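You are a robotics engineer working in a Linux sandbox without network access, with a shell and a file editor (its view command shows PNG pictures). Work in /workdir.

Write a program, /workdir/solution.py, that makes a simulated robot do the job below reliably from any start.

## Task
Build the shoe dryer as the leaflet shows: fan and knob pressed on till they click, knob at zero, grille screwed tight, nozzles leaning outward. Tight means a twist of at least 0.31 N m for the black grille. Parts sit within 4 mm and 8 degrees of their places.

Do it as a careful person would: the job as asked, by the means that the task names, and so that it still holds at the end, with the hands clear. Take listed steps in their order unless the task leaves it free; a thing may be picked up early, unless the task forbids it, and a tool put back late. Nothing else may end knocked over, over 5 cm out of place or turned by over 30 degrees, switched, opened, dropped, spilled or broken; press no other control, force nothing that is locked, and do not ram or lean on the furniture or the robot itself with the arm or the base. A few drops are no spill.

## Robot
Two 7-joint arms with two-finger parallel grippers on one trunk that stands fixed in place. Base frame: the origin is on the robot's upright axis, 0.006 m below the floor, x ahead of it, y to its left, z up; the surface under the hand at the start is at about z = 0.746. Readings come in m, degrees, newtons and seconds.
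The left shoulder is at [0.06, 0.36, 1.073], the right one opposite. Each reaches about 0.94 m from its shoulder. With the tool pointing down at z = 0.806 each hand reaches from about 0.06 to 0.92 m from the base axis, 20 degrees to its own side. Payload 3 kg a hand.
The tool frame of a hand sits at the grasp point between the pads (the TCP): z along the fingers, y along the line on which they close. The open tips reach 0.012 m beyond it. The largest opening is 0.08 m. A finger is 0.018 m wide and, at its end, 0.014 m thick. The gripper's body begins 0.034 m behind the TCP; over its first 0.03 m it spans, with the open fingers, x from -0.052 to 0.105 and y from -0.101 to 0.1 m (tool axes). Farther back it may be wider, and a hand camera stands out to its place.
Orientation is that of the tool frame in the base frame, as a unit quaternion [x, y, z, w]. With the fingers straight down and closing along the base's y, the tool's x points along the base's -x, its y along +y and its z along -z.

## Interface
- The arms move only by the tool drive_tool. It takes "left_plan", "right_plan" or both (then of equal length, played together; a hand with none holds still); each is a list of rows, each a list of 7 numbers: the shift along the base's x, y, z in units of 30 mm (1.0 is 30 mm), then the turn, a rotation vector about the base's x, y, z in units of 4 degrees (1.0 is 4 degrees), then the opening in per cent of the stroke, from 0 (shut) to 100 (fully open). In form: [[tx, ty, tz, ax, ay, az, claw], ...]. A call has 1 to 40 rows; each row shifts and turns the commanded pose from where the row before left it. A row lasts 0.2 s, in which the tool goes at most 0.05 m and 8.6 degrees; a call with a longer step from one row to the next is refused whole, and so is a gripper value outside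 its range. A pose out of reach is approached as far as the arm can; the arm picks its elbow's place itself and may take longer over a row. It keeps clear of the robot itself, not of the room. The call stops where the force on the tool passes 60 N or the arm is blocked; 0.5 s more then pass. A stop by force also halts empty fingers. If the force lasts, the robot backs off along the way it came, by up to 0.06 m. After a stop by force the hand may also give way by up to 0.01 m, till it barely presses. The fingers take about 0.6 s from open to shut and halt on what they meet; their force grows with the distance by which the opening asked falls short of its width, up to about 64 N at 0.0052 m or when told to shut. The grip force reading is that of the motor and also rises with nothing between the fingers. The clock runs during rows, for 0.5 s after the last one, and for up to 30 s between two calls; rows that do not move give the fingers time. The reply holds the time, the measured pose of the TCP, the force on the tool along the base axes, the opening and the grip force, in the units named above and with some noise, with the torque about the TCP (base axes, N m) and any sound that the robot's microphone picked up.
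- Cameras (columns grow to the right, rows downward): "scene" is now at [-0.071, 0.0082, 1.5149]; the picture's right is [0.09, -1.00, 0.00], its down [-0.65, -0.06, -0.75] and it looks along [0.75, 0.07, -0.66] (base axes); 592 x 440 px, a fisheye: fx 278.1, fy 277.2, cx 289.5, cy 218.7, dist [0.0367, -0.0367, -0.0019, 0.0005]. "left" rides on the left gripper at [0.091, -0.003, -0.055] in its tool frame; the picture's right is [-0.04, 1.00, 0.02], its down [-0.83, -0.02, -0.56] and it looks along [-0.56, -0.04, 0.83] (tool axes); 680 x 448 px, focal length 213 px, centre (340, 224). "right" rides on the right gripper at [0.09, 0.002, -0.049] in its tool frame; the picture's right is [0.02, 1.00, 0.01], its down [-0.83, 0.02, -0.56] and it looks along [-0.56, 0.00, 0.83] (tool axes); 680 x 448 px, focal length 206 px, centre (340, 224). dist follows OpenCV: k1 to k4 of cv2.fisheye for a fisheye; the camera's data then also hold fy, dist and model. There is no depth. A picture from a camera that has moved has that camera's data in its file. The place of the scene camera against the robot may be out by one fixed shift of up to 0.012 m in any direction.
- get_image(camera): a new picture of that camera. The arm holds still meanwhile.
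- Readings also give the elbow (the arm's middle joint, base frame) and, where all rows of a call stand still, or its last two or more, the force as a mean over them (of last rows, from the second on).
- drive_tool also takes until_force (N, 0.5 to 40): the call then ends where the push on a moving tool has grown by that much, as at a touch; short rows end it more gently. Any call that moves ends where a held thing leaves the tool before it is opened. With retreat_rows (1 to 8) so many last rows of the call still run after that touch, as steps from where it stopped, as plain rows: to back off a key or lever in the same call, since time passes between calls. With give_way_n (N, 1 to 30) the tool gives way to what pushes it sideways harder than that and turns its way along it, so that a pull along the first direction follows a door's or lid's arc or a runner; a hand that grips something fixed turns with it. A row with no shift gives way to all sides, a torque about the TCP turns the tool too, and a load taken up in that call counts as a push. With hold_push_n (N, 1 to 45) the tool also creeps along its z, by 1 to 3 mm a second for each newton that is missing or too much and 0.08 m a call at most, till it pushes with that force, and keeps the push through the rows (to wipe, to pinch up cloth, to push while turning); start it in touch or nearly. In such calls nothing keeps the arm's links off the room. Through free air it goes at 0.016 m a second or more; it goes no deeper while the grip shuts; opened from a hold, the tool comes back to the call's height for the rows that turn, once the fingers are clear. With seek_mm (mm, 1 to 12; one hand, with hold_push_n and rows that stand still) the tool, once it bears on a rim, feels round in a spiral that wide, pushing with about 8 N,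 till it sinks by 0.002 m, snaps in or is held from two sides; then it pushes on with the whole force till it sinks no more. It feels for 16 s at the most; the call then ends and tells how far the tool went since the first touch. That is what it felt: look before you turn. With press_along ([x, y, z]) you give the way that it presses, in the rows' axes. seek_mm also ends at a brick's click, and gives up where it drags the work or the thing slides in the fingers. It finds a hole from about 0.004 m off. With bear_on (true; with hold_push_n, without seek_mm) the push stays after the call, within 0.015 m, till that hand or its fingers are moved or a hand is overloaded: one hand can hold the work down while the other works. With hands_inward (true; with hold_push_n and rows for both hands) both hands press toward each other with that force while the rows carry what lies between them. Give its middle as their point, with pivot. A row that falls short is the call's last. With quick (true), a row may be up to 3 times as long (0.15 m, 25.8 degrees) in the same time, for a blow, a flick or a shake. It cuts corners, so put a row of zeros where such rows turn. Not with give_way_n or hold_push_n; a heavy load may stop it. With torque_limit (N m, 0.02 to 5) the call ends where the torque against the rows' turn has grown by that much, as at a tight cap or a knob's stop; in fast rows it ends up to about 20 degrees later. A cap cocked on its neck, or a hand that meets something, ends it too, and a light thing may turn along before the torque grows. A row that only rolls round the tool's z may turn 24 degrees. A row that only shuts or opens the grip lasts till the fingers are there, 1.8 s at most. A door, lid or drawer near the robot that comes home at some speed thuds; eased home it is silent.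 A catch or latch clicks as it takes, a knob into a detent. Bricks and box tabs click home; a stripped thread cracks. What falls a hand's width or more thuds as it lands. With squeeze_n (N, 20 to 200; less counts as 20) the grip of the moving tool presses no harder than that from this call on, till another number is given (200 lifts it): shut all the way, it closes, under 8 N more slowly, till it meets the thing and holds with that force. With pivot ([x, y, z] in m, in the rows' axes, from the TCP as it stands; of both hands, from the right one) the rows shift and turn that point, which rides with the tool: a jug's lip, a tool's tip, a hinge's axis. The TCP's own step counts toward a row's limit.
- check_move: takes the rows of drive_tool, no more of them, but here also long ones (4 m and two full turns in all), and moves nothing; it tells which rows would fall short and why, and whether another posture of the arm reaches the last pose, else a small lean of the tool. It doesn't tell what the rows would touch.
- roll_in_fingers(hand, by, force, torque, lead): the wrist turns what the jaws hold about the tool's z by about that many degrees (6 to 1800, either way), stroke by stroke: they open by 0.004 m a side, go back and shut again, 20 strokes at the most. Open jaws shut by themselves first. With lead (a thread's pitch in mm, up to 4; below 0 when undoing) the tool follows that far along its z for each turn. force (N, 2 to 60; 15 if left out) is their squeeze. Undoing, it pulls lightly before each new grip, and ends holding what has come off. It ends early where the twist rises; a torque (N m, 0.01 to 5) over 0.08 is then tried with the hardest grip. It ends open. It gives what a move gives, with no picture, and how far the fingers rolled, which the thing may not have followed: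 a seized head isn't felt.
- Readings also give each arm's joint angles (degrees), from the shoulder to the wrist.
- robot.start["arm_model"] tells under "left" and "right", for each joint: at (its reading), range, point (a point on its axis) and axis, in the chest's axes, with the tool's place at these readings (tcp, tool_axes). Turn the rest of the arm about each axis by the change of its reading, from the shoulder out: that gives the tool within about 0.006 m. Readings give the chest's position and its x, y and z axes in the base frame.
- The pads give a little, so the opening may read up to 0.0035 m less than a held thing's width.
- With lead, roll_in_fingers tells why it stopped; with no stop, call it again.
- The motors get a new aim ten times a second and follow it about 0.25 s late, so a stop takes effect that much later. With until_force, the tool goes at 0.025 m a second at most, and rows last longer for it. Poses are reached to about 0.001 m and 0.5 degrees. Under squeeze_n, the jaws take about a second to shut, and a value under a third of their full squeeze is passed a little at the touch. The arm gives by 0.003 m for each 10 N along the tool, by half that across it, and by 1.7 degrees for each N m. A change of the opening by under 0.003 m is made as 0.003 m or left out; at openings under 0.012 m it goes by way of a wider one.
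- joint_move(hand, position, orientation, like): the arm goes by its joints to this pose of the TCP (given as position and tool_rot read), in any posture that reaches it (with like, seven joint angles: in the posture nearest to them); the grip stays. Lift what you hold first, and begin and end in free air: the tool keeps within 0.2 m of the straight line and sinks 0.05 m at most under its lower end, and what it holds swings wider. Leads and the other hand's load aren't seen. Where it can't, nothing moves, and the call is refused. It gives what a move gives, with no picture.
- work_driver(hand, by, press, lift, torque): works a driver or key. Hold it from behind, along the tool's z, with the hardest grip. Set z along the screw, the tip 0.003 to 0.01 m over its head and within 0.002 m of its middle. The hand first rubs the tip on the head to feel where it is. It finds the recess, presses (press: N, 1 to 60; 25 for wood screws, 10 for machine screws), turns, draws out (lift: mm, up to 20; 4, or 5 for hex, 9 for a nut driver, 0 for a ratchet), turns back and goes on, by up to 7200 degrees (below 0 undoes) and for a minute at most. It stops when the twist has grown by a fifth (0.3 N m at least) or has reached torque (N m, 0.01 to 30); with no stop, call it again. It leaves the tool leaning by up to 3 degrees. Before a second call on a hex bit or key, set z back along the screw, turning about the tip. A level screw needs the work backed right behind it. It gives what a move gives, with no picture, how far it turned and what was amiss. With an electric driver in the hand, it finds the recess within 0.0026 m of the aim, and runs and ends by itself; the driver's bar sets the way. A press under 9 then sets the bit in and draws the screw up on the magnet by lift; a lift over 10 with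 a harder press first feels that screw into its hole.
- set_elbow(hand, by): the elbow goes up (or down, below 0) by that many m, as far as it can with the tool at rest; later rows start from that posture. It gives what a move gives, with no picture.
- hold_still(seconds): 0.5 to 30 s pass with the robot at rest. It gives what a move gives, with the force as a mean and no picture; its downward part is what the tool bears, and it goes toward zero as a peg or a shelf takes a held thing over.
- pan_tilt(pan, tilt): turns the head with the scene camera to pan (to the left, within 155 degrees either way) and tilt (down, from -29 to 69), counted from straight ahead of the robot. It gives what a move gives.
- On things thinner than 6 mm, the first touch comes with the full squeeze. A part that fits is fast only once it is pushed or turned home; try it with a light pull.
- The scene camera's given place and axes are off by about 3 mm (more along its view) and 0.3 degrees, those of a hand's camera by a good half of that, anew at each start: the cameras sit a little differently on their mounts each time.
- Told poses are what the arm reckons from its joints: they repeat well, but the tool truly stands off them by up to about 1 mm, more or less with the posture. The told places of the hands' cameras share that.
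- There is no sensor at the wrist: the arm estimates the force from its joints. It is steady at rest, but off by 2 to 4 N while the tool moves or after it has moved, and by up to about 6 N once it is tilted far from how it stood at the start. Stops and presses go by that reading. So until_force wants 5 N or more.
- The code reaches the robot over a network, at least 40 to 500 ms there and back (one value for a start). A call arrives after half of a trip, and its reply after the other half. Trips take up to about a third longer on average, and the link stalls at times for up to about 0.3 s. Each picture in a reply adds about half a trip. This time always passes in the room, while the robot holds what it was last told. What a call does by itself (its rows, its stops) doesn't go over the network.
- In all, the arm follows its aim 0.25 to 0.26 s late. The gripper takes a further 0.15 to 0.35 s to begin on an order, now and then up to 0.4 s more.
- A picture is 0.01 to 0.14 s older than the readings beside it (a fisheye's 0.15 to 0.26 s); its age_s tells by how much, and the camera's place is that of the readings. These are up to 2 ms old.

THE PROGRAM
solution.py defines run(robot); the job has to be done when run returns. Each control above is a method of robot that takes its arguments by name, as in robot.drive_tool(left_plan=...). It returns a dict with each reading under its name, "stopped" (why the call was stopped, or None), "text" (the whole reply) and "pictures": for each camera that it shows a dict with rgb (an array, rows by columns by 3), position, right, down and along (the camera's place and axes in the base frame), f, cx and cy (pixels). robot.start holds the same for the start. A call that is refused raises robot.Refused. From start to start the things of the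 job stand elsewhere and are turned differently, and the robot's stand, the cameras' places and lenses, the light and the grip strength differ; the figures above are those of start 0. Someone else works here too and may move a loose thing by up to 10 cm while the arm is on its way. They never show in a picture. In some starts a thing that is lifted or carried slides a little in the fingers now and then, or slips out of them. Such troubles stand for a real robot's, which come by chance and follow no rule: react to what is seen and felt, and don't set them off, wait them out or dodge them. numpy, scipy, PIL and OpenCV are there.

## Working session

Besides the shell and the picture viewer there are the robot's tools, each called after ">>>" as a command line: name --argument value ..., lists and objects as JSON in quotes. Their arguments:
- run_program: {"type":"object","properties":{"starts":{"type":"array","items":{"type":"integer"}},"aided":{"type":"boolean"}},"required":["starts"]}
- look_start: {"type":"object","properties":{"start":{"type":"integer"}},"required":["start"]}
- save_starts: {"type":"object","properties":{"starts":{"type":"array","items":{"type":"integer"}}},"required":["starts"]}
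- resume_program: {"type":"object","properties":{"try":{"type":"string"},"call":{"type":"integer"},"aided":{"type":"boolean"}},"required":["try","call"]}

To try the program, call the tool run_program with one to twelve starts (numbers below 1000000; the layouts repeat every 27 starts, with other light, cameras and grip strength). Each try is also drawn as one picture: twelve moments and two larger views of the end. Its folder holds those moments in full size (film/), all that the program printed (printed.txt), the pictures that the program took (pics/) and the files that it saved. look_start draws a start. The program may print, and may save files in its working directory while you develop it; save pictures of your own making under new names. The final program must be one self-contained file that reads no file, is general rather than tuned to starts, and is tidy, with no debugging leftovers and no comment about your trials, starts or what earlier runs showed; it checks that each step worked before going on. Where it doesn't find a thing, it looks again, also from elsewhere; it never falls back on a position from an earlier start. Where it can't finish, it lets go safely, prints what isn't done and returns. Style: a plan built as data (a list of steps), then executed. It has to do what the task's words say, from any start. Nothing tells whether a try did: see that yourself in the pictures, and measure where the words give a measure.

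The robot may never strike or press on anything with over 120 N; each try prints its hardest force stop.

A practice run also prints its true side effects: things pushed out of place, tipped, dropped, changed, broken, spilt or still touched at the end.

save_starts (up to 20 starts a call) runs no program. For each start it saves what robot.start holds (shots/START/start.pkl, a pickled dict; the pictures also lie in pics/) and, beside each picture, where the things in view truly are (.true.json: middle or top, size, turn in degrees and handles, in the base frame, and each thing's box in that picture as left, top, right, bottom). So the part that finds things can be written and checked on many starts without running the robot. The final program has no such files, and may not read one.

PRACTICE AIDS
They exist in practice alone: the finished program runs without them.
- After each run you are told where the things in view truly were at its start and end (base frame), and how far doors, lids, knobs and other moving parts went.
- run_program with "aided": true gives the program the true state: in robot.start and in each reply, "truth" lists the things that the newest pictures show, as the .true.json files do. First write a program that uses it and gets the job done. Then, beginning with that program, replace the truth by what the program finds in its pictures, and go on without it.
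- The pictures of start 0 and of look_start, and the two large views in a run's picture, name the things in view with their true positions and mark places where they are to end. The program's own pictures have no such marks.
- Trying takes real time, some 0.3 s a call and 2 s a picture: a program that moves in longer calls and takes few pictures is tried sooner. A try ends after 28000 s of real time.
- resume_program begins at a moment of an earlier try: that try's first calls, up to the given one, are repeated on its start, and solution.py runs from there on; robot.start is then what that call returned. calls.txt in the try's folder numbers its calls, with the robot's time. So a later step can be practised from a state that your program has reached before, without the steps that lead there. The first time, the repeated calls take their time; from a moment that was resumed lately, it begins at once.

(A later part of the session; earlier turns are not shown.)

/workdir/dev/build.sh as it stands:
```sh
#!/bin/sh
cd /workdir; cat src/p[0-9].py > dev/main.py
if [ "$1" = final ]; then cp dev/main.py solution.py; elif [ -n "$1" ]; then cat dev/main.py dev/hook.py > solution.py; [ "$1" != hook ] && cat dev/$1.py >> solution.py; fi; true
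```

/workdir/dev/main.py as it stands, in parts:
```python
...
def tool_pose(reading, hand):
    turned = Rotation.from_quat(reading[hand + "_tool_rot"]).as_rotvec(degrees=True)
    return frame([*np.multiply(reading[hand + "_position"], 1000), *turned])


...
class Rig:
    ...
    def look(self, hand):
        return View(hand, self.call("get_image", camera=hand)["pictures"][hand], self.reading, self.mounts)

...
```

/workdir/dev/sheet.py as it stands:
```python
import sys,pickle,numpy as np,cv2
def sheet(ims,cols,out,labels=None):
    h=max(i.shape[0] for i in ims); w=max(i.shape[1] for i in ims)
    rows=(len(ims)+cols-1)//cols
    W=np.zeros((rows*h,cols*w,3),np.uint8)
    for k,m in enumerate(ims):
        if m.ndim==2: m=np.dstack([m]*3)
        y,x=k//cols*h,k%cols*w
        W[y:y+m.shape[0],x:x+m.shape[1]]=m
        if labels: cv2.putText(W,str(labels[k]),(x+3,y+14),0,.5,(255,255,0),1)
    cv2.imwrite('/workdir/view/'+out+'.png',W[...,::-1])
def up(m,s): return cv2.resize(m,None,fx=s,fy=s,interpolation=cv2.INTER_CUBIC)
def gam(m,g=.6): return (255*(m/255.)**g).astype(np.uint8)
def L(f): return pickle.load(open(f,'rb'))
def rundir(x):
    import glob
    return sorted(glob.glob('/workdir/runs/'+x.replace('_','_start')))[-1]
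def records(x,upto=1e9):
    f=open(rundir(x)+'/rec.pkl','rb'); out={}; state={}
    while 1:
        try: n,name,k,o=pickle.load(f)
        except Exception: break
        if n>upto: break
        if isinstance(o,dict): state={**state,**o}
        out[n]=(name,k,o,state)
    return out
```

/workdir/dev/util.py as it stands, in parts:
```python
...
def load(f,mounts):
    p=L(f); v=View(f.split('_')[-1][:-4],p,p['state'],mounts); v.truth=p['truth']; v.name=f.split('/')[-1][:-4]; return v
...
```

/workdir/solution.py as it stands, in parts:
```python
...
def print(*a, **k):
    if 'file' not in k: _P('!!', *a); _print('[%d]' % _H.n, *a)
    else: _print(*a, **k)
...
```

```bash
cd /workdir; grep -E "STEP second low|LOAD|!!|works_off" runs/092_start298/log.txt | sed -n '/STEP second low/,$p' | grep -vE "works_off/reach" | cut -c1-150 | head -40; grep -h -E "screw/twist" runs/092_start*/log.txt | grep -i "stopped" | awk '{for(i=1;i<=NF;i++) if($i=="Tz") printf "%s ", $(i+1)}'
```

```text
== STEP second low nozzle 0 call 615 t 931.8 cpu 97
      LOAD 4.5 stays -0.07 nozzle STUCK foot 8.5 []
  631 t972 L unpeg/works_off/drive  40 [-4.5  0.8 -0.6] -> [888.2 459.5 827.4] F [-0.3  2.8 -4.4] Tz 0.02 w23.0 E50
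  632 t975 L unpeg/works_off/drive  9 [ 4.3 -0.8  0.4] -> [892.2 458.8 827.7] F [-0.6  2.4 -6.3] Tz -0.07 w22.8 E41
  633 t984 L unpeg/works_off/drive  40 [-4.   0.6 -0.4] -> [887.8 459.6 827.1] F [-0.8  1.4 -4.3] Tz 0.17 w22.8 E50
  634 t986 L unpeg/works_off/drive  8 [ 3.9 -0.7  0.3] -> [892.  458.6 827.1] F [-0.7  1.8 -6.6] Tz -0.28 w22.8 E42
  635 t995 L unpeg/works_off/drive  40 [-3.8  0.6 -0.2] -> [888.3 458.8 827.3] F [-0.8  4.5 -6.2] Tz -0.1 w22.5 E47
  636 t997 L unpeg/works_off/drive  8 [ 3.9 -0.7  0.3] -> [892.4 458.2 827.7] F [-2.1  3.1 -7.9] Tz -0.11 w22.5 E39
  637 t1006 L unpeg/works_off/drive  40 [-4.   0.9 -0.4] -> [888.2 459.2 827.8] F [-0.8  3.4 -5.5] Tz -0.19 w22.5 E48
  638 t1008 L unpeg/works_off/drive  8 [ 3.9 -0.7  0.3] -> [892.4 458.2 827.9] F [-2.1  3.  -4.9] Tz -0.15 w22.3 E39
  639 t1017 L unpeg/works_off/drive  40 [-4.   0.8 -0.5] -> [888.3 458.7 827.2] F [-0.8  3.9 -4.3] Tz -0.18 w22.3 E47
  640 t1019 L unpeg/works_off/drive  8 [ 3.9 -0.7  0.3] -> [892.7 458.6 827.6] F [-1.5  4.2 -4.4] Tz -0.09 w22.3 E39
      LOAD 4.2 stays -0.20 nozzle STUCK foot 8.5 []
  645 img left unpeg/works_off/look
  647 t1034 L unpeg/works_off/drive  40 [-3.9  0.7 -0.3] -> [887.9 459.9 826.8] F [-1.9  3.5 -5.4] Tz -0.17 w22.1 E49
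  648 t1036 L unpeg/works_off/drive  8 [ 3.9 -0.7  0.3] -> [892.4 458.5 826.8] F [-1.6  3.2 -6.4] Tz 0.13 w22.1 E41
  649 t1045 L unpeg/works_off/drive  40 [-4.3  0.7 -0.1] -> [887.7 459.7 827.7] F [ 0.3  3.5 -3.8] Tz -0.42 w22.1 E50
  650 t1048 L unpeg/works_off/drive  9 [ 4.3 -0.8  0.4] -> [892.4 458.9 827.2] F [ 0.6  2.1 -5.5] Tz -0.09 w21.9 E40
  651 t1056 L unpeg/works_off/drive  40 [-4.   0.6 -0.3] -> [887.8 459.6 826.8] F [ 0.4  3.1 -7. ] Tz -0.27 w21.9 E50
  652 t1059 L unpeg/works_off/drive  8 [ 3.9 -0.7  0.3] -> [891.7 458.2 827.2] F [-1.7  2.8 -6. ] Tz -0.14 w21.9 E41
  653 t1067 L unpeg/works_off/drive  40 [-3.7  0.7 -0.2] -> [888.5 460.1 827.4] F [ 0.   1.1 -4. ] Tz -0.15 w21.6 E49
  654 t1070 L unpeg/works_off/drive  8 [ 3.9 -0.7  0.3] -> [892.3 458.  827.5] F [ 0.8  1.7 -6.1] Tz -0.21 w21.6 E41
  655 t1078 L unpeg/works_off/drive  40 [-4.   0.7 -0.3] -> [887.2 459.7 827.4] F [-0.8  1.7 -5. ] Tz -0.09 w21.6 E50
  656 t1081 L unpeg/works_off/drive  8 [ 3.9 -0.7  0.3] -> [892.4 458.2 827.7] F [-0.9  2.4 -5.1] Tz -0.12 w21.6 E41
      LOAD 4.4 stays -0.16 nozzle STUCK foot 8.5 []
  661 img left unpeg/works_off/look
  663 t1096 L unpeg/works_off/drive  40 [-3.8  0.7 -0.4] -> [888.2 458.3 828.6] F [-0.9  0.6 -6.2] Tz -0.15 w21.4 E46
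  664 t1099 L unpeg/works_off/drive  8 [ 3.9 -0.7  0.3] -> [892.5 458.4 828.5] F [-2.   3.6 -6.7] Tz -0.27 w21.4 E38
      LOAD 4.5 stays -0.16 nozzle STUCK foot 8.5 []
  669 img left unpeg/works_off/look
!! second low nozzle: the part is not yet off its peg
== STEP second low nozzle 1 call 672 t 1109.6 cpu 110
      LOAD 4.1 stays -0.31 nozzle STUCK foot 10.5 []
  705 t1168 L unpeg/works_off/drive  40 [-5.9  0.7 -1. ] -> [871.9 466.6 835.1] F [ 1.   2.1 -4.8] Tz 0.1 w18.2 E25
  706 t1172 L unpeg/works_off/drive  15 [ 5.9 -0.7  1.1] -> [879.  465.9 836.1] F [-2.8  2.8 -5.7] Tz -0.09 w18.2 E18
  707 t1181 L unpeg/works_off/drive  40 [-4.  -0.1  0.7] -> [874.6 466.  835.4] F [-0.6  2.  -4.1] Tz 0.38 w18.2 E23
  708 t1185 L unpeg/works_off/drive  18 [ 4.4 -0.5  0.9] -> [879.5 464.8 836. ] F [-0.4  3.1 -5.8] Tz -0.05 w18.2 E18
  709 t1194 L unpeg/works_off/drive  40 [-5.3  1.   0.9] -> [873.1 465.8 835.6] F [-3.   1.4 -5.3] Tz 0.23 w18.2 E24
  710 t1198 L unpeg/works_off/drive  18 [ 4.3 -0.5  0.9] -> [878.1 465.3 836.5] F [-1.   4.2 -4.5] Tz -0.16 w18.2 E19
  711 t1207 L unpeg/works_off/drive  40 [-3.9  0.6  0.3] -> [873.5 466.2 835.8] F [-0.3 -1.4 -3.4] Tz 0.4 w18.2 E25
-0.02 -0.05 0.17 0.04 -0.06 -0.04 -0.12 -0.08 0.12 0.03 0.09 0.0 0.4 0.48 0.2 0.22 -0.33 -0.31 -0.04 0.03 
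```

```bash
cd /workdir; dev/build.sh final; python -c "import solution; print(len(solution.PLAN))"; grep -nEi "truth|open\(|pickle|\.load|imwrite|debug|trial|todo|start [0-9]|earlier|workdir" solution.py; grep -n "print(" solution.py; python - <<'E'
import ast,re
src=open('/workdir/solution.py').read(); t=ast.parse(src)
names=[n.name for n in ast.walk(t) if isinstance(n,(ast.FunctionDef,ast.ClassDef))]+[x.id for n in t.body if isinstance(n,ast.Assign) for x in ast.walk(n.targets[0]) if isinstance(x,ast.Name)]
print('unused:',[n for n in set(names) if len(re.findall(r'\b'+n+r'\b',src))<2])
E
md5sum solution.py; cp solution.py solution_093.py
```

```text
14
1434:                print(f"{step.name}: {setback}")
1461:                print(f"withdrawing: {setback}")
2056:    print("Not done: " + ", ".join(left) if left else "The shoe dryer is built.")
unused: []
994f2d131c992ecea86e3ce4b41157c4  solution.py
```

>>> run_program --starts '[297,299,301,304,306,310,313,315,318,321]'

```text
start 297: the program ran to its end; ended at 836 s after 629 calls; force stops 0; side effects: none; picture: runs/093_start297/film.png
truly, at the start (base frame, m): shoe dryer base middle [0.605, 0.126, 0.786], turned -1.0 degrees; short black duct middle [0.718, -0.31, 0.793], turned -126.0 degrees; teal nozzle middle [0.831, 0.438, 0.804], turned 87.0 degrees; short black duct middle [0.732, -0.187, 0.793], turned -42.0 degrees; teal nozzle middle [0.753, 0.442, 0.804], turned 87.0 degrees; long white duct middle [0.794, -0.222, 0.822], turned -140.0 degrees; teal nozzle middle [0.825, 0.323, 0.804], turned -93.0 degrees; long white duct middle [0.724, -0.1, 0.822], turned 145.0 degrees; teal nozzle middle [0.748, 0.327, 0.804], turned -93.0 degrees; yellow charcoal cartridge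 middle [0.754, -0.117, 0.778], turned -77.0 degrees; yellow charcoal cartridge middle [0.546, -0.256, 0.778], turned -95.0 degrees; blue filter middle [0.564, 0.471, 0.761], turned 45.0 degrees; white fan wheel middle [0.585, -0.151, 0.767], turned -95.0 degrees; black grille middle [0.513, 0.366, 0.767], turned 63.0 degrees; orange timer knob middle [0.685, 0.492, 0.762], turned 46.0 degrees; duct board middle [0.659, -0.197, 0.755], turned -95.0 degrees
truly, at the end (base frame, m): shoe dryer base middle [0.605, 0.127, 0.786], turned -1.0 degrees; short black duct middle [0.688, 0.051, 0.843], turned -1.0 degrees; teal nozzle middle [0.509, 0.202, 0.972], turned 179.0 degrees; short black duct middle [0.52, 0.054, 0.843], turned 0.0 degrees; teal nozzle middle [0.704, 0.2, 0.972], turned -1.0 degrees; long white duct middle [0.523, 0.202, 0.873], turned 179.0 degrees; teal nozzle middle [0.507, 0.054, 0.913], turned 180.0 degrees; long white duct middle [0.691, 0.2, 0.873], turned -1.0 degrees; teal nozzle middle [0.701, 0.051, 0.913], turned -1.0 degrees; yellow charcoal cartridge middle [0.689, 0.125, 0.797], turned -108.0 degrees; yellow charcoal cartridge middle [0.521, 0.128, 0.796], turned -94.0 degrees; blue filter middle [0.605, 0.127, 0.812], turned 30.0 degrees; black grille middle [0.605, 0.127, 0.821], turned -78.0 degrees; orange timer knob middle [0.604, 0.046, 0.813], turned 2.0 degrees
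The shoe dryer is built.

start 299: the program ran to its end; ended at 3973 s after 1920 calls; force stops 0; side effects: dryer board a was pushed out of place; picture: runs/093_start299/film.png
truly, at the start (base frame, m): shoe dryer base middle [0.743, 0.021, 0.781], turned -101.0 degrees; short black duct middle [0.825, -0.319, 0.787], turned 129.0 degrees; teal nozzle middle [0.953, 0.312, 0.798], turned 67.0 degrees; short black duct middle [0.717, -0.292, 0.787], turned -156.0 degrees; teal nozzle middle [0.882, 0.368, 0.798], turned 163.0 degrees; long white duct middle [0.818, -0.206, 0.815], turned 110.0 degrees; teal nozzle middle [0.909, 0.21, 0.798], turned -113.0 degrees; long white duct middle [0.776, -0.375, 0.815], turned -160.0 degrees; teal nozzle middle [0.84, 0.239, 0.798], turned -114.0 degrees; yellow charcoal cartridge middle [0.778, -0.308, 0.773], turned -41.0 degrees; yellow charcoal cartridge middle [0.597, -0.319, 0.773], turned -102.0 degrees; blue filter middle [0.76, 0.409, 0.757], turned 70.0 degrees; white fan wheel middle [0.646, -0.225, 0.763], turned -102.0 degrees; black grille middle [0.659, 0.234, 0.764], turned -139.0 degrees; orange timer knob middle [0.798, 0.281, 0.758], turned 140.0 degrees; duct board middle [0.711, -0.277, 0.752], turned -102.0 degrees
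truly, at the end (base frame, m): shoe dryer base middle [0.598, 0.018, 0.781], turned -128.0 degrees; short black duct middle [0.587, -0.143, 0.756], turned -105.0 degrees; teal nozzle middle [0.953, 0.311, 0.798], turned 67.0 degrees; short black duct middle [0.592, 0.124, 0.835], turned -128.0 degrees; teal nozzle middle [0.71, 0.048, 0.957], turned 52.0 degrees; long white duct middle [0.605, -0.088, 0.863], turned 52.0 degrees; teal nozzle middle [0.45, 0.078, 0.79], turned -121.0 degrees; long white duct middle [0.703, 0.038, 0.863], turned -128.0 degrees; teal nozzle middle [0.597, -0.098, 0.957], turned -127.0 degrees; yellow charcoal cartridge middle [0.549, -0.045, 0.79], turned -12.0 degrees; yellow charcoal cartridge middle [0.647, 0.081, 0.79], turned -82.0 degrees; blue filter middle [0.598, 0.018, 0.805], turned 8.0 degrees; black grille middle [0.598, 0.018, 0.814], turned 69.0 degrees; orange timer knob middle [0.537, 0.066, 0.806], turned -127.0 degrees
fan: the base is not where it was
first short duct: the part has left the fingers
second short duct: no hand can bring the part to its seat
second short duct: the part was set down too often
second short duct: no hand can bring the part to its seat
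second short duct: no hand can bring the part to its seat
second short duct: the part was set down too often
second short duct: the part was set down too often
second short duct: no hand can bring the part to its seat
second short duct: no hand can bring the part to its seat
second short duct: no hand can bring the part to its seat
second short duct: no hand can bring the part to its seat
second short duct: no hand can bring the part to its seat
second short duct: no hand can bring the part to its seat
second short duct: no hand can bring the part to its seat
second short duct: no hand can bring the part to its seat
second short duct: no hand can bring the part to its seat
second short duct: no hand can bring the part to its seat
Not done: second short duct, first low nozzle, second low nozzle

start 301: the program ran to its end; ended at 1059 s after 701 calls; force stops 0; side effects: none; picture: runs/093_start301/film.png
truly, at the start (base frame, m): shoe dryer base middle [0.75, -0.088, 0.773], turned -104.0 degrees; short black duct middle [0.824, -0.321, 0.78], turned 104.0 degrees; teal nozzle middle [0.935, 0.242, 0.791], turned 82.0 degrees; short black duct middle [0.695, -0.412, 0.78], turned -112.0 degrees; teal nozzle middle [0.862, 0.251, 0.791], turned 82.0 degrees; long white duct middle [0.768, -0.391, 0.808], turned 6.0 degrees; teal nozzle middle [0.921, 0.134, 0.791], turned -98.0 degrees; long white duct middle [0.768, -0.287, 0.808], turned -55.0 degrees; teal nozzle middle [0.798, 0.154, 0.791], turned 124.0 degrees; yellow charcoal cartridge middle [0.649, -0.478, 0.746], turned 163.0 degrees; yellow charcoal cartridge middle [0.559, -0.381, 0.765], turned -109.0 degrees; blue filter middle [0.722, 0.333, 0.749], turned -60.0 degrees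; white fan wheel middle [0.62, -0.29, 0.754], turned -109.0 degrees; black grille middle [0.661, 0.117, 0.755], turned 56.0 degrees; orange timer knob middle [0.804, 0.221, 0.75], turned -94.0 degrees; duct board middle [0.68, -0.352, 0.743], turned -109.0 degrees
truly, at the end (base frame, m): shoe dryer base middle [0.711, -0.079, 0.773], turned -102.0 degrees; short black duct middle [0.623, -0.145, 0.83], turned 78.0 degrees; teal nozzle middle [0.659, 0.03, 0.898], turned 79.0 degrees; short black duct middle [0.656, 0.017, 0.83], turned -102.0 degrees; teal nozzle middle [0.62, -0.158, 0.898], turned -102.0 degrees; long white duct middle [0.766, -0.174, 0.858], turned 78.0 degrees; teal nozzle middle [0.801, 0.0, 0.956], turned 78.0 degrees; long white duct middle [0.799, -0.013, 0.858], turned -102.0 degrees; teal nozzle middle [0.763, -0.187, 0.956], turned -101.0 degrees; yellow charcoal cartridge middle [0.693, -0.16, 0.783], turned -101.0 degrees; yellow charcoal cartridge middle [0.727, 0.002, 0.783], turned -44.0 degrees; blue filter middle [0.71, -0.079, 0.798], turned -78.0 degrees; black grille middle [0.711, -0.079, 0.808], turned 92.0 degrees; orange timer knob middle [0.633, -0.062, 0.799], turned -102.0 degrees
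The shoe dryer is built.

start 304: the program ran to its end; ended at 1074 s after 797 calls; force stops 0; side effects: none; picture: runs/093_start304/film.png
truly, at the start (base frame, m): shoe dryer base middle [0.72, 0.125, 0.781], turned -91.0 degrees; short black duct middle [0.799, -0.099, 0.788], turned -37.0 degrees; teal nozzle middle [0.836, 0.487, 0.799], turned 69.0 degrees; short black duct middle [0.833, -0.28, 0.788], turned -52.0 degrees; teal nozzle middle [0.74, 0.487, 0.799], turned -128.0 degrees; long white duct middle [0.903, -0.079, 0.816], turned 132.0 degrees; teal nozzle middle [0.84, 0.33, 0.799], turned -91.0 degrees; long white duct middle [0.846, -0.194, 0.816], turned -92.0 degrees; teal nozzle middle [0.738, 0.342, 0.799], turned 2.0 degrees; yellow charcoal cartridge middle [0.702, -0.262, 0.773], turned -84.0 degrees; blue filter middle [0.603, 0.446, 0.757], turned 150.0 degrees; white fan wheel middle [0.719, -0.154, 0.762], turned -84.0 degrees; black grille middle [0.622, 0.327, 0.766], turned 59.0 degrees; orange timer knob middle [0.689, 0.392, 0.758], turned -180.0 degrees; nozzle board middle [0.716, 0.388, 0.752], turned -91.0 degrees; duct board middle [0.8, -0.184, 0.751], turned -84.0 degrees
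truly, at the end (base frame, m): shoe dryer base middle [0.72, 0.125, 0.781], turned -91.0 degrees; short black duct middle [0.649, 0.208, 0.837], turned -90.0 degrees; teal nozzle middle [0.792, 0.029, 0.963], turned -91.0 degrees; short black duct middle [0.647, 0.044, 0.837], turned -91.0 degrees; teal nozzle middle [0.794, 0.22, 0.963], turned 88.0 degrees; long white duct middle [0.792, 0.043, 0.866], turned 90.0 degrees; teal nozzle middle [0.649, 0.222, 0.906], turned 90.0 degrees; long white duct middle [0.794, 0.207, 0.866], turned 89.0 degrees; teal nozzle middle [0.647, 0.031, 0.906], turned -91.0 degrees; yellow charcoal cartridge middle [0.718, 0.044, 0.791], turned -92.0 degrees; yellow charcoal cartridge middle [0.721, 0.208, 0.791], turned -79.0 degrees; blue filter middle [0.721, 0.125, 0.806], turned 126.0 degrees; black grille middle [0.72, 0.125, 0.816], turned -80.0 degrees; orange timer knob middle [0.641, 0.126, 0.807], turned -93.0 degrees
second cartridge: the part has left the fingers
second cartridge: the part has left the fingers
The shoe dryer is built.

start 306: the program ran to its end; ended at 1080 s after 683 calls; force stops 0; side effects: none; picture: runs/093_start306/film.png
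truly, at the start (base frame, m): shoe dryer base middle [0.632, 0.213, 0.788], turned 1.0 degrees; short black duct middle [0.766, 0.022, 0.795], turned -43.0 degrees; teal nozzle middle [0.759, 0.55, 0.806], turned 100.0 degrees; short black duct middle [0.678, -0.233, 0.763], turned 167.0 degrees; teal nozzle middle [0.666, 0.663, 0.771], turned 105.0 degrees; long white duct middle [0.792, -0.072, 0.823], turned 154.0 degrees; teal nozzle middle [0.777, 0.448, 0.806], turned -80.0 degrees; long white duct middle [0.703, -0.082, 0.823], turned 108.0 degrees; teal nozzle middle [0.709, 0.436, 0.806], turned -80.0 degrees; yellow charcoal cartridge middle [0.634, -0.14, 0.781], turned -92.0 degrees; yellow charcoal cartridge middle [0.572, -0.137, 0.781], turned -92.0 degrees; blue filter middle [0.502, 0.514, 0.763], turned 26.0 degrees; white fan wheel middle [0.605, -0.034, 0.77], turned -92.0 degrees; black grille middle [0.616, 0.403, 0.774], turned -152.0 degrees; orange timer knob middle [0.613, 0.514, 0.765], turned 45.0 degrees; nozzle board middle [0.659, 0.48, 0.759], turned -80.0 degrees
truly, at the end (base frame, m): shoe dryer base middle [0.632, 0.213, 0.788], turned 1.0 degrees; short black duct middle [0.552, 0.139, 0.844], turned -179.0 degrees; teal nozzle middle [0.724, 0.287, 0.969], turned 1.0 degrees; short black duct middle [0.715, 0.143, 0.844], turned -179.0 degrees; teal nozzle middle [0.539, 0.139, 0.912], turned -179.0 degrees; long white duct middle [0.711, 0.287, 0.873], turned -179.0 degrees; teal nozzle middle [0.728, 0.143, 0.912], turned 1.0 degrees; long white duct middle [0.548, 0.283, 0.873], turned -179.0 degrees; teal nozzle middle [0.535, 0.283, 0.969], turned -179.0 degrees; yellow charcoal cartridge middle [0.713, 0.215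, 0.798], turned -110.0 degrees; yellow charcoal cartridge middle [0.549, 0.212, 0.798], turned -84.0 degrees; blue filter middle [0.632, 0.214, 0.813], turned -10.0 degrees; black grille middle [0.632, 0.213, 0.823], turned 116.0 degrees; orange timer knob middle [0.633, 0.135, 0.815], turned 1.0 degrees
first long duct: the part is not yet off its peg
second long duct: the part has left the fingers
The shoe dryer is built.

start 310: the program ran to its end; ended at 882 s after 576 calls; force stops 0; side effects: none; picture: runs/093_start310/film.png
truly, at the start (base frame, m): shoe dryer base middle [0.635, 0.095, 0.783], turned -179.0 degrees; short black duct middle [0.916, -0.254, 0.757], turned -102.0 degrees; teal nozzle middle [0.815, 0.456, 0.801], turned 56.0 degrees; short black duct middle [0.834, -0.1, 0.789], turned -67.0 degrees; teal nozzle middle [0.705, 0.468, 0.801], turned 20.0 degrees; long white duct middle [0.717, -0.161, 0.818], turned 159.0 degrees; teal nozzle middle [0.797, 0.303, 0.801], turned -87.0 degrees; long white duct middle [0.785, -0.206, 0.818], turned -69.0 degrees; teal nozzle middle [0.724, 0.3, 0.801], turned -87.0 degrees; yellow charcoal cartridge middle [0.715, -0.276, 0.775], turned 100.0 degrees; yellow charcoal cartridge middle [0.598, -0.239, 0.775], turned -93.0 degrees; blue filter middle [0.592, 0.469, 0.759], turned -173.0 degrees; white fan wheel middle [0.632, -0.135, 0.764], turned -93.0 degrees; black grille middle [0.564, 0.272, 0.768], turned 77.0 degrees; orange timer knob middle [0.629, 0.393, 0.76], turned -114.0 degrees; duct board middle [0.706, -0.177, 0.753], turned -93.0 degrees
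truly, at the end (base frame, m): shoe dryer base middle [0.637, 0.093, 0.783], turned 179.0 degrees; short black duct middle [0.556, 0.166, 0.839], turned 179.0 degrees; teal nozzle middle [0.731, 0.018, 0.964], turned -1.0 degrees; short black duct middle [0.72, 0.164, 0.839], turned 0.0 degrees; teal nozzle middle [0.541, 0.021, 0.964], turned 179.0 degrees; long white duct middle [0.717, 0.019, 0.868], turned 179.0 degrees; teal nozzle middle [0.543, 0.166, 0.907], turned 179.0 degrees; long white duct middle [0.554, 0.021, 0.868], turned -1.0 degrees; teal nozzle middle [0.733, 0.163, 0.907], turned 0.0 degrees; yellow charcoal cartridge middle [0.719, 0.092, 0.792], turned 47.0 degrees; yellow charcoal cartridge middle [0.554, 0.094, 0.792], turned -75.0 degrees; blue filter middle [0.637, 0.093, 0.808], turned 151.0 degrees; black grille middle [0.637, 0.093, 0.817], turned 74.0 degrees; orange timer knob middle [0.638, 0.172, 0.809], turned 179.0 degrees
The shoe dryer is built.

start 313: the program ran to its end; ended at 1203 s after 712 calls; force stops 0; side effects: none; picture: runs/093_start313/film.png
truly, at the start (base frame, m): shoe dryer base middle [0.674, 0.244, 0.788], turned -83.0 degrees; short black duct middle [0.726, 0.0, 0.795], turned -156.0 degrees; teal nozzle middle [0.702, 0.642, 0.806], turned 43.0 degrees; short black duct middle [0.729, -0.086, 0.795], turned 12.0 degrees; teal nozzle middle [0.614, 0.613, 0.806], turned 28.0 degrees; long white duct middle [0.843, 0.011, 0.823], turned -108.0 degrees; teal nozzle middle [0.757, 0.504, 0.806], turned -73.0 degrees; long white duct middle [0.856, -0.073, 0.823], turned 54.0 degrees; teal nozzle middle [0.699, 0.458, 0.806], turned 105.0 degrees; yellow charcoal cartridge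 middle [0.782, -0.031, 0.781], turned -59.0 degrees; yellow charcoal cartridge middle [0.624, -0.111, 0.781], turned -79.0 degrees; blue filter middle [0.44, 0.611, 0.761], turned -139.0 degrees; white fan wheel middle [0.631, -0.004, 0.77], turned -79.0 degrees; black grille middle [0.581, 0.422, 0.773], turned 168.0 degrees; orange timer knob middle [0.605, 0.554, 0.765], turned 32.0 degrees; duct board middle [0.713, -0.026, 0.759], turned -79.0 degrees
truly, at the end (base frame, m): shoe dryer base middle [0.645, 0.21, 0.788], turned -85.0 degrees; short black duct middle [0.581, 0.123, 0.844], turned 96.0 degrees; teal nozzle middle [0.565, 0.298, 0.912], turned 96.0 degrees; short black duct middle [0.566, 0.284, 0.844], turned 95.0 degrees; teal nozzle middle [0.726, 0.123, 0.968], turned -84.0 degrees; long white duct middle [0.709, 0.297, 0.872], turned 95.0 degrees; teal nozzle middle [0.583, 0.11, 0.912], turned -84.0 degrees; long white duct middle [0.725, 0.135, 0.872], turned 96.0 degrees; teal nozzle middle [0.708, 0.31, 0.968], turned 95.0 degrees; yellow charcoal cartridge middle [0.652, 0.129, 0.798], turned 31.0 degrees; yellow charcoal cartridge middle [0.638, 0.291, 0.798], turned -110.0 degrees; blue filter middle [0.646, 0.211, 0.813], turned 95.0 degrees; black grille middle [0.645, 0.21, 0.822], turned -172.0 degrees; orange timer knob middle [0.567, 0.203, 0.814], turned -86.0 degrees; nozzle board middle [0.629, 0.521, 0.759], turned -73.0 degrees
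second high nozzle: the part has left the fingers
The shoe dryer is built.

start 315: the program ran to its end; ended at 901 s after 597 calls; force stops 0; side effects: none; picture: runs/093_start315/film.png
truly, at the start (base frame, m): shoe dryer base middle [0.617, 0.132, 0.781], turned 4.0 degrees; short black duct middle [0.883, -0.052, 0.755], turned 124.0 degrees; teal nozzle middle [0.848, 0.476, 0.798], turned -21.0 degrees; short black duct middle [0.69, -0.184, 0.787], turned -177.0 degrees; teal nozzle middle [0.772, 0.454, 0.798], turned 83.0 degrees; long white duct middle [0.75, -0.099, 0.816], turned -52.0 degrees; teal nozzle middle [0.827, 0.335, 0.798], turned -97.0 degrees; long white duct middle [0.808, -0.201, 0.816], turned -44.0 degrees; teal nozzle middle [0.758, 0.344, 0.798], turned -97.0 degrees; yellow charcoal cartridge middle [0.626, -0.24, 0.773], turned -93.0 degrees; yellow charcoal cartridge middle [0.565, -0.237, 0.773], turned -93.0 degrees; blue filter middle [0.583, 0.521, 0.754], turned -125.0 degrees; white fan wheel middle [0.599, -0.134, 0.762], turned -93.0 degrees; black grille middle [0.507, 0.383, 0.758], turned -14.0 degrees; orange timer knob middle [0.682, 0.429, 0.757], turned -77.0 degrees; duct board middle [0.673, -0.176, 0.751], turned -93.0 degrees
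truly, at the end (base frame, m): shoe dryer base middle [0.618, 0.133, 0.781], turned 4.0 degrees; short black duct middle [0.704, 0.066, 0.837], turned 4.0 degrees; teal nozzle middle [0.519, 0.199, 0.962], turned -176.0 degrees; short black duct middle [0.541, 0.056, 0.837], turned -175.0 degrees; teal nozzle middle [0.708, 0.211, 0.962], turned 4.0 degrees; long white duct middle [0.695, 0.211, 0.865], turned 4.0 degrees; teal nozzle middle [0.527, 0.055, 0.905], turned -176.0 degrees; long white duct middle [0.531, 0.2, 0.865], turned 4.0 degrees; teal nozzle middle [0.718, 0.067, 0.905], turned 4.0 degrees; yellow charcoal cartridge middle [0.699, 0.138, 0.791], turned 120.0 degrees; yellow charcoal cartridge middle [0.536, 0.128, 0.791], turned -85.0 degrees; blue filter middle [0.618, 0.133, 0.806], turned -164.0 degrees; black grille middle [0.618, 0.133, 0.815], turned 13.0 degrees; orange timer knob middle [0.623, 0.054, 0.807], turned 4.0 degrees
The shoe dryer is built.

start 318: the program ran to its end; ended at 857 s after 615 calls; force stops 0; side effects: none; picture: runs/093_start318/film.png
truly, at the start (base frame, m): shoe dryer base middle [0.648, 0.02, 0.771], turned -95.0 degrees; short black duct middle [0.705, -0.194, 0.778], turned 158.0 degrees; teal nozzle middle [0.791, 0.416, 0.789], turned -144.0 degrees; short black duct middle [0.68, -0.297, 0.778], turned -64.0 degrees; teal nozzle middle [0.717, 0.378, 0.789], turned 97.0 degrees; long white duct middle [0.663, -0.382, 0.807], turned -64.0 degrees; teal nozzle middle [0.802, 0.277, 0.789], turned -83.0 degrees; long white duct middle [0.858, -0.385, 0.746], turned -105.0 degrees; teal nozzle middle [0.735, 0.239, 0.789], turned 66.0 degrees; yellow charcoal cartridge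 middle [0.582, -0.336, 0.764], turned -96.0 degrees; yellow charcoal cartridge middle [0.521, -0.33, 0.764], turned -96.0 degrees; blue filter middle [0.546, 0.401, 0.748], turned 152.0 degrees; white fan wheel middle [0.56, -0.228, 0.753], turned -96.0 degrees; black grille middle [0.576, 0.222, 0.757], turned 126.0 degrees; orange timer knob middle [0.648, 0.337, 0.748], turned 33.0 degrees; duct board middle [0.632, -0.274, 0.742], turned -96.0 degrees
truly, at the end (base frame, m): shoe dryer base middle [0.648, 0.02, 0.771], turned -95.0 degrees; short black duct middle [0.57, -0.055, 0.828], turned 85.0 degrees; teal nozzle middle [0.712, -0.081, 0.953], turned -95.0 degrees; short black duct middle [0.583, 0.107, 0.828], turned -94.0 degrees; teal nozzle middle [0.728, 0.108, 0.953], turned 85.0 degrees; long white duct middle [0.727, 0.096, 0.856], turned 85.0 degrees; teal nozzle middle [0.584, 0.12, 0.896], turned 86.0 degrees; long white duct middle [0.714, -0.068, 0.856], turned 85.0 degrees; teal nozzle middle [0.569, -0.068, 0.896], turned -95.0 degrees; yellow charcoal cartridge middle [0.642, -0.062, 0.781], turned -15.0 degrees; yellow charcoal cartridge middle [0.655, 0.102, 0.781], turned -26.0 degrees; blue filter middle [0.648, 0.02, 0.797], turned 107.0 degrees; black grille middle [0.648, 0.02, 0.806], turned 152.0 degrees; orange timer knob middle [0.569, 0.026, 0.798], turned -96.0 degrees
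The shoe dryer is built.

start 321: the program ran to its end; ended at 1614 s after 867 calls; force stops 0; side effects: none; picture: runs/093_start321/film.png
truly, at the start (base frame, m): shoe dryer base middle [0.665, 0.306, 0.789], turned -79.0 degrees; short black duct middle [0.743, 0.052, 0.796], turned 69.0 degrees; teal nozzle middle [0.718, 0.708, 0.808], turned 178.0 degrees; short black duct middle [0.717, 0.134, 0.796], turned 175.0 degrees; teal nozzle middle [0.642, 0.65, 0.808], turned 100.0 degrees; long white duct middle [0.894, 0.242, 0.763], turned 0.0 degrees; teal nozzle middle [0.733, 0.552, 0.808], turned -80.0 degrees; long white duct middle [0.828, 0.057, 0.825], turned -166.0 degrees; teal nozzle middle [0.67, 0.524, 0.808], turned 89.0 degrees; yellow charcoal cartridge middle [0.867, -0.032, 0.781], turned -8.0 degrees; yellow charcoal cartridge middle [0.628, -0.045, 0.781], turned -81.0 degrees; blue filter middle [0.507, 0.683, 0.765], turned 7.0 degrees; white fan wheel middle [0.64, 0.065, 0.77], turned -81.0 degrees; black grille middle [0.517, 0.495, 0.774], turned 115.0 degrees; orange timer knob middle [0.575, 0.584, 0.766], turned -164.0 degrees; duct board middle [0.722, 0.039, 0.759], turned -81.0 degrees
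truly, at the end (base frame, m): shoe dryer base middle [0.551, 0.233, 0.789], turned -81.0 degrees; short black duct middle [0.465, 0.303, 0.846], turned 99.0 degrees; teal nozzle middle [0.64, 0.15, 0.974], turned -81.0 degrees; short black duct middle [0.492, 0.139, 0.846], turned 99.0 degrees; teal nozzle middle [0.609, 0.339, 0.974], turned 99.0 degrees; long white duct middle [0.638, 0.163, 0.875], turned -81.0 degrees; teal nozzle middle [0.463, 0.316, 0.916], turned 99.0 degrees; long white duct middle [0.611, 0.326, 0.875], turned 99.0 degrees; teal nozzle middle [0.495, 0.126, 0.916], turned -81.0 degrees; yellow charcoal cartridge middle [0.564, 0.15, 0.799], turned -165.0 degrees; yellow charcoal cartridge middle [0.537, 0.316, 0.799], turned -92.0 degrees; blue filter middle [0.552, 0.234, 0.815], turned -36.0 degrees; black grille middle [0.551, 0.233, 0.824], turned 166.0 degrees; orange timer knob middle [0.472, 0.22, 0.816], turned -81.0 degrees; nozzle board middle [0.609, 0.587, 0.76], turned -80.0 degrees
second cartridge: the cartridge is not where it was
second low nozzle: the part has left the fingers
second low nozzle: no hand can bring the part to its seat
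The shoe dryer is built.
```

```bash
cd /workdir/dev/ends; cat > 093.py <<'E'
D={
297:dict(b=(605,127,786,-1),s=[(688,51,843,-1),(520,54,843,0)],l=[(523,202,873,179),(691,200,873,-1)],n=[(509,202,972,179),(704,200,972,-1),(507,54,913,180),(701,51,913,-1)],c=[(689,125,797),(521,128,796)],f=(605,127,812),g=(605,127,821),k=(604,46,813,2)),
301:dict(b=(711,-79,773,-102),s=[(623,-145,830,78),(656,17,830,-102)],l=[(766,-174,858,78),(799,-13,858,-102)],n=[(659,30,898,79),(620,-158,898,-102),(801,0,956,78),(763,-187,956,-101)],c=[(693,-160,783),(727,2,783)],f=(710,-79,798),g=(711,-79,808),k=(633,-62,799,-102)),
304:dict(b=(720,125,781,-91),s=[(649,208,837,-90),(647,44,837,-91)],l=[(792,43,866,90),(794,207,866,89)],n=[(792,29,963,-91),(794,220,963,88),(649,222,906,90),(647,31,906,-91)],c=[(718,44,791),(721,208,791)],f=(721,125,806),g=(720,125,816),k=(641,126,807,-93)),
306:dict(b=(632,213,788,1),s=[(552,139,844,-179),(715,143,844,-179)],l=[(711,287,873,-179),(548,283,873,-179)],n=[(724,287,969,1),(539,139,912,-179),(728,143,912,1),(535,283,969,-179)],c=[(713,215,798),(549,212,798)],f=(632,214,813),g=(632,213,823),k=(633,135,815,1)),
310:dict(b=(637,93,783,179),s=[(556,166,839,179),(720,164,839,0)],l=[(717,19,868,179),(554,21,868,-1)],n=[(731,18,964,-1),(541,21,964,179),(543,166,907,179),(733,163,907,0)],c=[(719,92,792),(554,94,792)],f=(637,93,808),g=(637,93,817),k=(638,172,809,179)),
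313:dict(b=(645,210,788,-85),s=[(581,123,844,96),(566,284,844,95)],l=[(709,297,872,95),(725,135,872,96)],n=[(565,298,912,96),(726,123,968,-84),(583,110,912,-84),(708,310,968,95)],c=[(652,129,798),(638,291,798)],f=(646,211,813),g=(645,210,822),k=(567,203,814,-86)),
315:dict(b=(618,133,781,4),s=[(704,66,837,4),(541,56,837,-175)],l=[(695,211,865,4),(531,200,865,4)],n=[(519,199,962,-176),(708,211,962,4),(527,55,905,-176),(718,67,905,4)],c=[(699,138,791),(536,128,791)],f=(618,133,806),g=(618,133,815),k=(623,54,807,4)),
318:dict(b=(648,20,771,-95),s=[(570,-55,828,85),(583,107,828,-94)],l=[(727,96,856,85),(714,-68,856,85)],n=[(712,-81,953,-95),(728,108,953,85),(584,120,896,86),(569,-68,896,-95)],c=[(642,-62,781),(655,102,781)],f=(648,20,797),g=(648,20,806),k=(569,26,798,-96)),
321:dict(b=(551,233,789,-81),s=[(465,303,846,99),(492,139,846,99)],l=[(638,163,875,-81),(611,326,875,99)],n=[(640,150,974,-81),(609,339,974,99),(463,316,916,99),(495,126,916,-81)],c=[(564,150,799),(537,316,799)],f=(552,234,815),g=(551,233,824),k=(472,220,816,-81)),
}
E
cat check.txt >> 093.py; python 093.py | sed 's/np.float64//g'; ls /workdir/runs/093_start299 /workdir/runs/093_start299/film; ls /workdir/runs/093_start299/pics | wc -l
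```

```text
297 scale 0.977 {'short': (0.8), 'long': (1.0), 'nozzle': (1.2), 'cart': (1.3), 'filter': (0.3), 'grille': (0.2), 'knob': (0.4)} max turn err 1.0 knob 3.0
301 scale 0.959 {'short': (0.9), 'long': (1.3), 'nozzle': (1.4), 'cart': (1.3), 'filter': (1.0), 'grille': (0.5), 'knob': (0.6)} max turn err 1.0 knob 0.0
304 scale 0.954 {'short': (1.0), 'long': (1.6), 'nozzle': (1.4), 'cart': (1.2), 'filter': (1.0), 'grille': (0.7), 'knob': (0.5)} max turn err 1.0 knob -2.0
306 scale 0.948 {'short': (0.7), 'long': (1.5), 'nozzle': (1.5), 'cart': (1.6), 'filter': (1.0), 'grille': (0.9), 'knob': (1.2)} max turn err 0.0 knob 0.0
310 scale 0.952 {'short': (0.9), 'long': (1.1), 'nozzle': (1.6), 'cart': (1.3), 'filter': (0.0), 'grille': (0.3), 'knob': (0.4)} max turn err 1.0 knob 0.0
313 scale 0.945 {'short': (0.8), 'long': (1.4), 'nozzle': (1.4), 'cart': (0.6), 'filter': (1.4), 'grille': (0.0), 'knob': (0.2)} max turn err 1.0 knob -1.0
315 scale 0.953 {'short': (1.0), 'long': (1.0), 'nozzle': (1.9), 'cart': (1.1), 'filter': (0.1), 'grille': (0.3), 'knob': (0.6)} max turn err 1.0 knob 0.0
318 scale 0.951 {'short': (1.4), 'long': (1.2), 'nozzle': (1.3), 'cart': (1.3), 'filter': (1.0), 'grille': (0.8), 'knob': (1.3)} max turn err 1.0 knob -1.0
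321 scale 0.968 {'short': (0.8), 'long': (1.5), 'nozzle': (1.6), 'cart': (1.3), 'filter': (1.5), 'grille': (0.2), 'knob': (0.7)} max turn err 0.0 knob 0.0
/workdir/runs/093_start299:
calls.txt
film
film.png
pics
printed.txt
solution.py

/workdir/runs/093_start299/film:
00_0s.png
01_72s.png
02_203s.png
03_399s.png
04_762s.png
05_1043s.png
06_1295s.png
07_1769s.png
08_2445s.png
09_3005s.png
10_3535s.png
11_3973s.png
776
```

View /workdir/runs/093_start299/film.png

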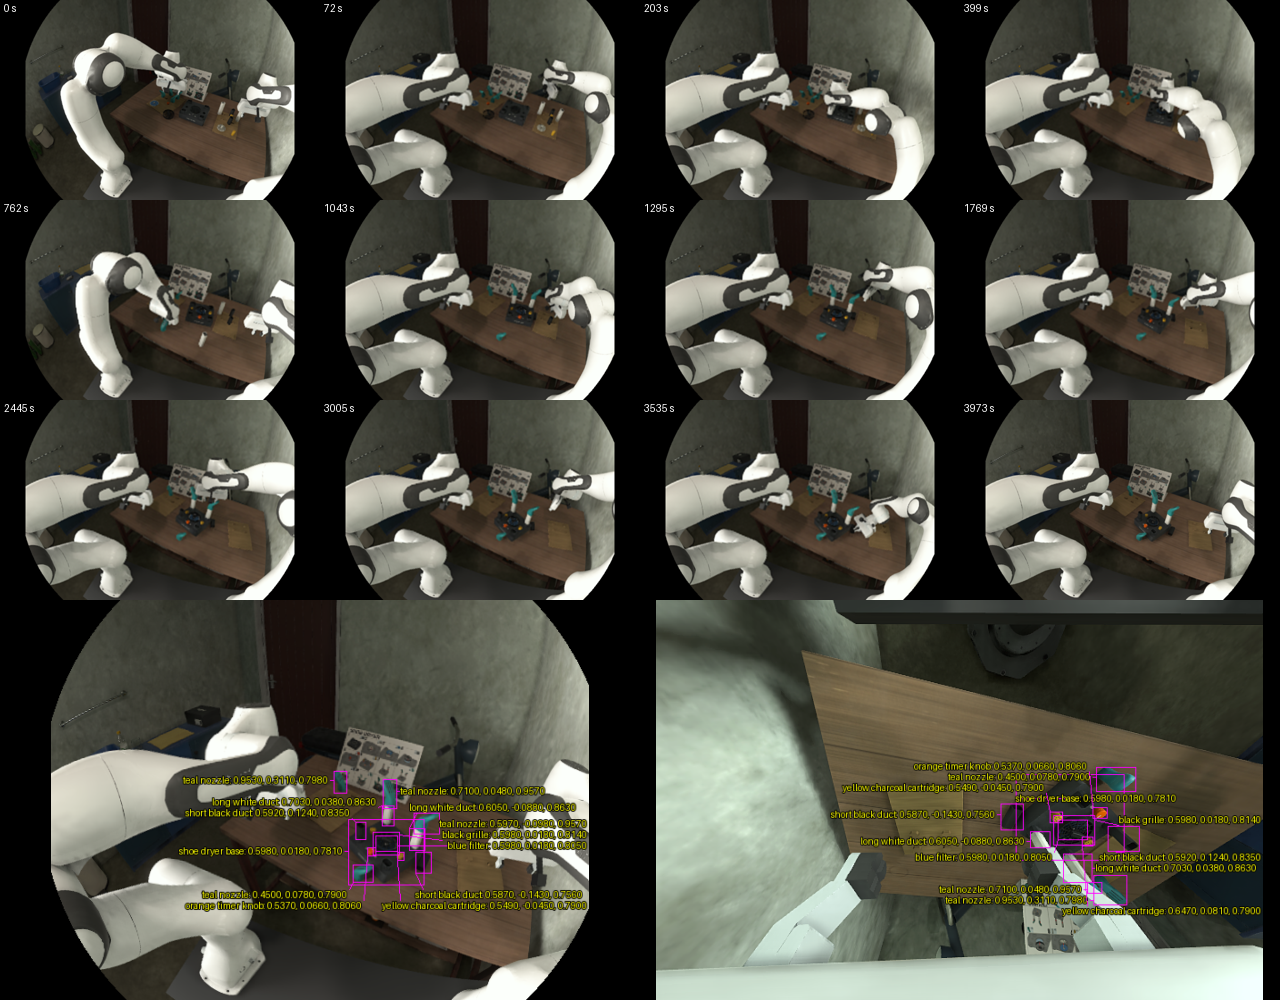

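```bash
cd /workdir/dev; cat > t1.py <<'E'
from sheet import *
import glob,json
d='/workdir/runs/093_start299/'
fs=sorted(glob.glob(d+'pics/*.png'),key=lambda f:int(f.split('/')[-1].split('_')[0]))
calls=[l.split() for l in open(d+'calls.txt')]
imgs=[c for c in calls if c[-1]=='get_image']
print(len(fs),len(imgs))
fs=fs[-len(imgs):]
rows=[]
for f,c in zip(fs,imgs):
    j=json.load(open(f[:-4]+'.json')); p=np.round(np.array(j['position'])*1000).astype(int)
    if 1040<float(c[1])<1900: rows.append('%s/%s t%d %s'%(f.split('/')[-1][:-4],c[0],float(c[1]),','.join(map(str,p))))
print(' | '.join(r.replace('_right','R').replace('_left','L') for r in rows))
E
python t1.py
```

```text
388 385
726R/672 t1044 683,-219,909 | 729R/675 t1047 684,-219,858 | 732R/678 t1051 684,-219,858 | 735R/681 t1054 684,-219,876 | 739R/685 t1060 588,55,950 | 741R/687 t1061 589,55,933 | 745R/691 t1067 589,55,958 | 758L/703 t1117 666,-21,903 | 761L/706 t1120 664,-20,864 | 769L/714 t1135 651,147,1091 | 771L/716 t1138 550,-6,1043 | 773L/718 t1140 610,-113,1056 | 778L/722 t1171 639,11,902 | 781L/725 t1174 639,10,864 | 789L/733 t1187 692,160,1098 | 791L/735 t1190 549,48,1018 | 794L/738 t1194 614,-117,1090 | 806R/750 t1220 765,-166,909 | 810R/754 t1225 766,-168,878 | 819R/762 t1240 780,-328,1048 | 822R/765 t1245 626,-235,1085 | 824R/767 t1249 676,-65,1093 | 833R/776 t1292 763,-295,1054 | 837R/779 t1297 577,-221,1036 | 840R/782 t1301 682,-39,1089 | 844R/786 t1333 587,-139,904 | 847R/789 t1336 587,-139,866 | 863L/805 t1362 566,188,991 | 867L/808 t1366 530,7,1037 | 870L/811 t1370 596,-116,1096 | 882R/823 t1394 768,-159,910 | 886R/827 t1398 769,-160,878 | 894R/835 t1414 716,-311,1044 | 896R/837 t1417 632,-160,1087 | 899R/840 t1421 743,-39,1092 | 904R/844 t1442 770,-160,910 | 908R/848 t1447 771,-160,878 | 917R/857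 t1464 693,-312,1030 | 919R/859 t1467 593,-169,1086 | 922R/862 t1471 714,-43,1092 | 926R/866 t1503 570,-131,904 | 929R/869 t1506 571,-130,865 | 944L/883 t1530 628,177,1052 | 947L/886 t1534 529,26,1038 | 950L/889 t1538 622,-132,1093 | 962R/901 t1565 762,-158,908 | 966R/905 t1570 764,-159,878 | 975R/914 t1587 688,-316,1029 | 977R/916 t1590 588,-171,1090 | 981R/919 t1594 700,-35,1086 | 985R/923 t1615 749,-158,909 | 989R/927 t1619 753,-157,878 | 1000R/938 t1642 720,-348,1024 | 1003R/941 t1646 557,-268,990 | 1005R/943 t1649 604,-97,1088 | 1010R/947 t1681 560,-125,904 | 1013R/950 t1685 561,-125,865 | 1027L/964 t1710 688,164,1100 | 1029L/966 t1714 541,67,987 | 1031L/968 t1717 570,-90,1065 | 1042R/979 t1743 752,-158,908 | 1046R/983 t1747 753,-161,878 | 1055R/992 t1765 742,-320,1029 | 1059R/995 t1769 540,-252,1028 | 1062R/998 t1773 632,-70,1083 | 1070R/1006 t1798 694,-275,1109 | 1072R/1008 t1801 618,-131,1084 | 1075R/1011 t1805 738,-10,1090 | 1079R/1015 t1826 745,-156,912 | 1082R/1018 t1829 747,-158,878 | 1091R/1027 t1846 695,-321,1036 | 1093R/1029 t1849 582,-194,1084 | 1095R/1031 t1853 664,-49,1084 | 1100R/1035 t1872 742,-157,910 | 1104R/1039 t1876 743,-156,878 | 1113R/1048 t1894 741,-318,1033 | 1116R/1051 t1898 524,-257,999
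```

```bash
cd /workdir/dev; cat > t1.py <<'E'
from sheet import *
import glob
d='/workdir/runs/093_start299/pics/'
ns=[726,773,806,810,822,824,882,886,896]
ims=[cv2.resize(gam(cv2.imread(glob.glob(d+'%d_*.png'%n)[0])[...,::-1]),None,fx=.72,fy=.72,interpolation=cv2.INTER_AREA) for n in ns]
sheet(ims,3,'b',ns)
E
python t1.py; sed -n '745,760p;818,833p' ../runs/093_start299/calls.txt | tr '\n' ';'
```

```text
745 1212.8 s drive_tool;746 1214.3 s drive_tool;747 1216.4 s drive_tool;748 1217.9 s drive_tool;749 1220.5 s drive_tool;750 1220.7 s get_image;751 1221.9 s drive_tool;752 1223.7 s drive_tool;753 1225.0 s drive_tool;754 1225.2 s get_image;755 1226.7 s drive_tool;756 1228.8 s drive_tool;757 1231.0 s drive_tool;758 1232.3 s drive_tool;759 1234.4 s drive_tool;760 1237.4 s drive_tool;818 1387.8 s drive_tool;819 1389.3 s drive_tool;820 1390.6 s drive_tool;821 1392.1 s drive_tool;822 1394.5 s drive_tool;823 1394.7 s get_image;824 1395.9 s drive_tool;825 1397.6 s drive_tool;826 1398.5 s drive_tool;827 1398.8 s get_image;828 1400.2 s drive_tool;829 1402.4 s drive_tool;830 1404.5 s drive_tool;831 1405.8 s drive_tool;832 1407.9 s drive_tool;833 1410.6 s drive_tool;
```

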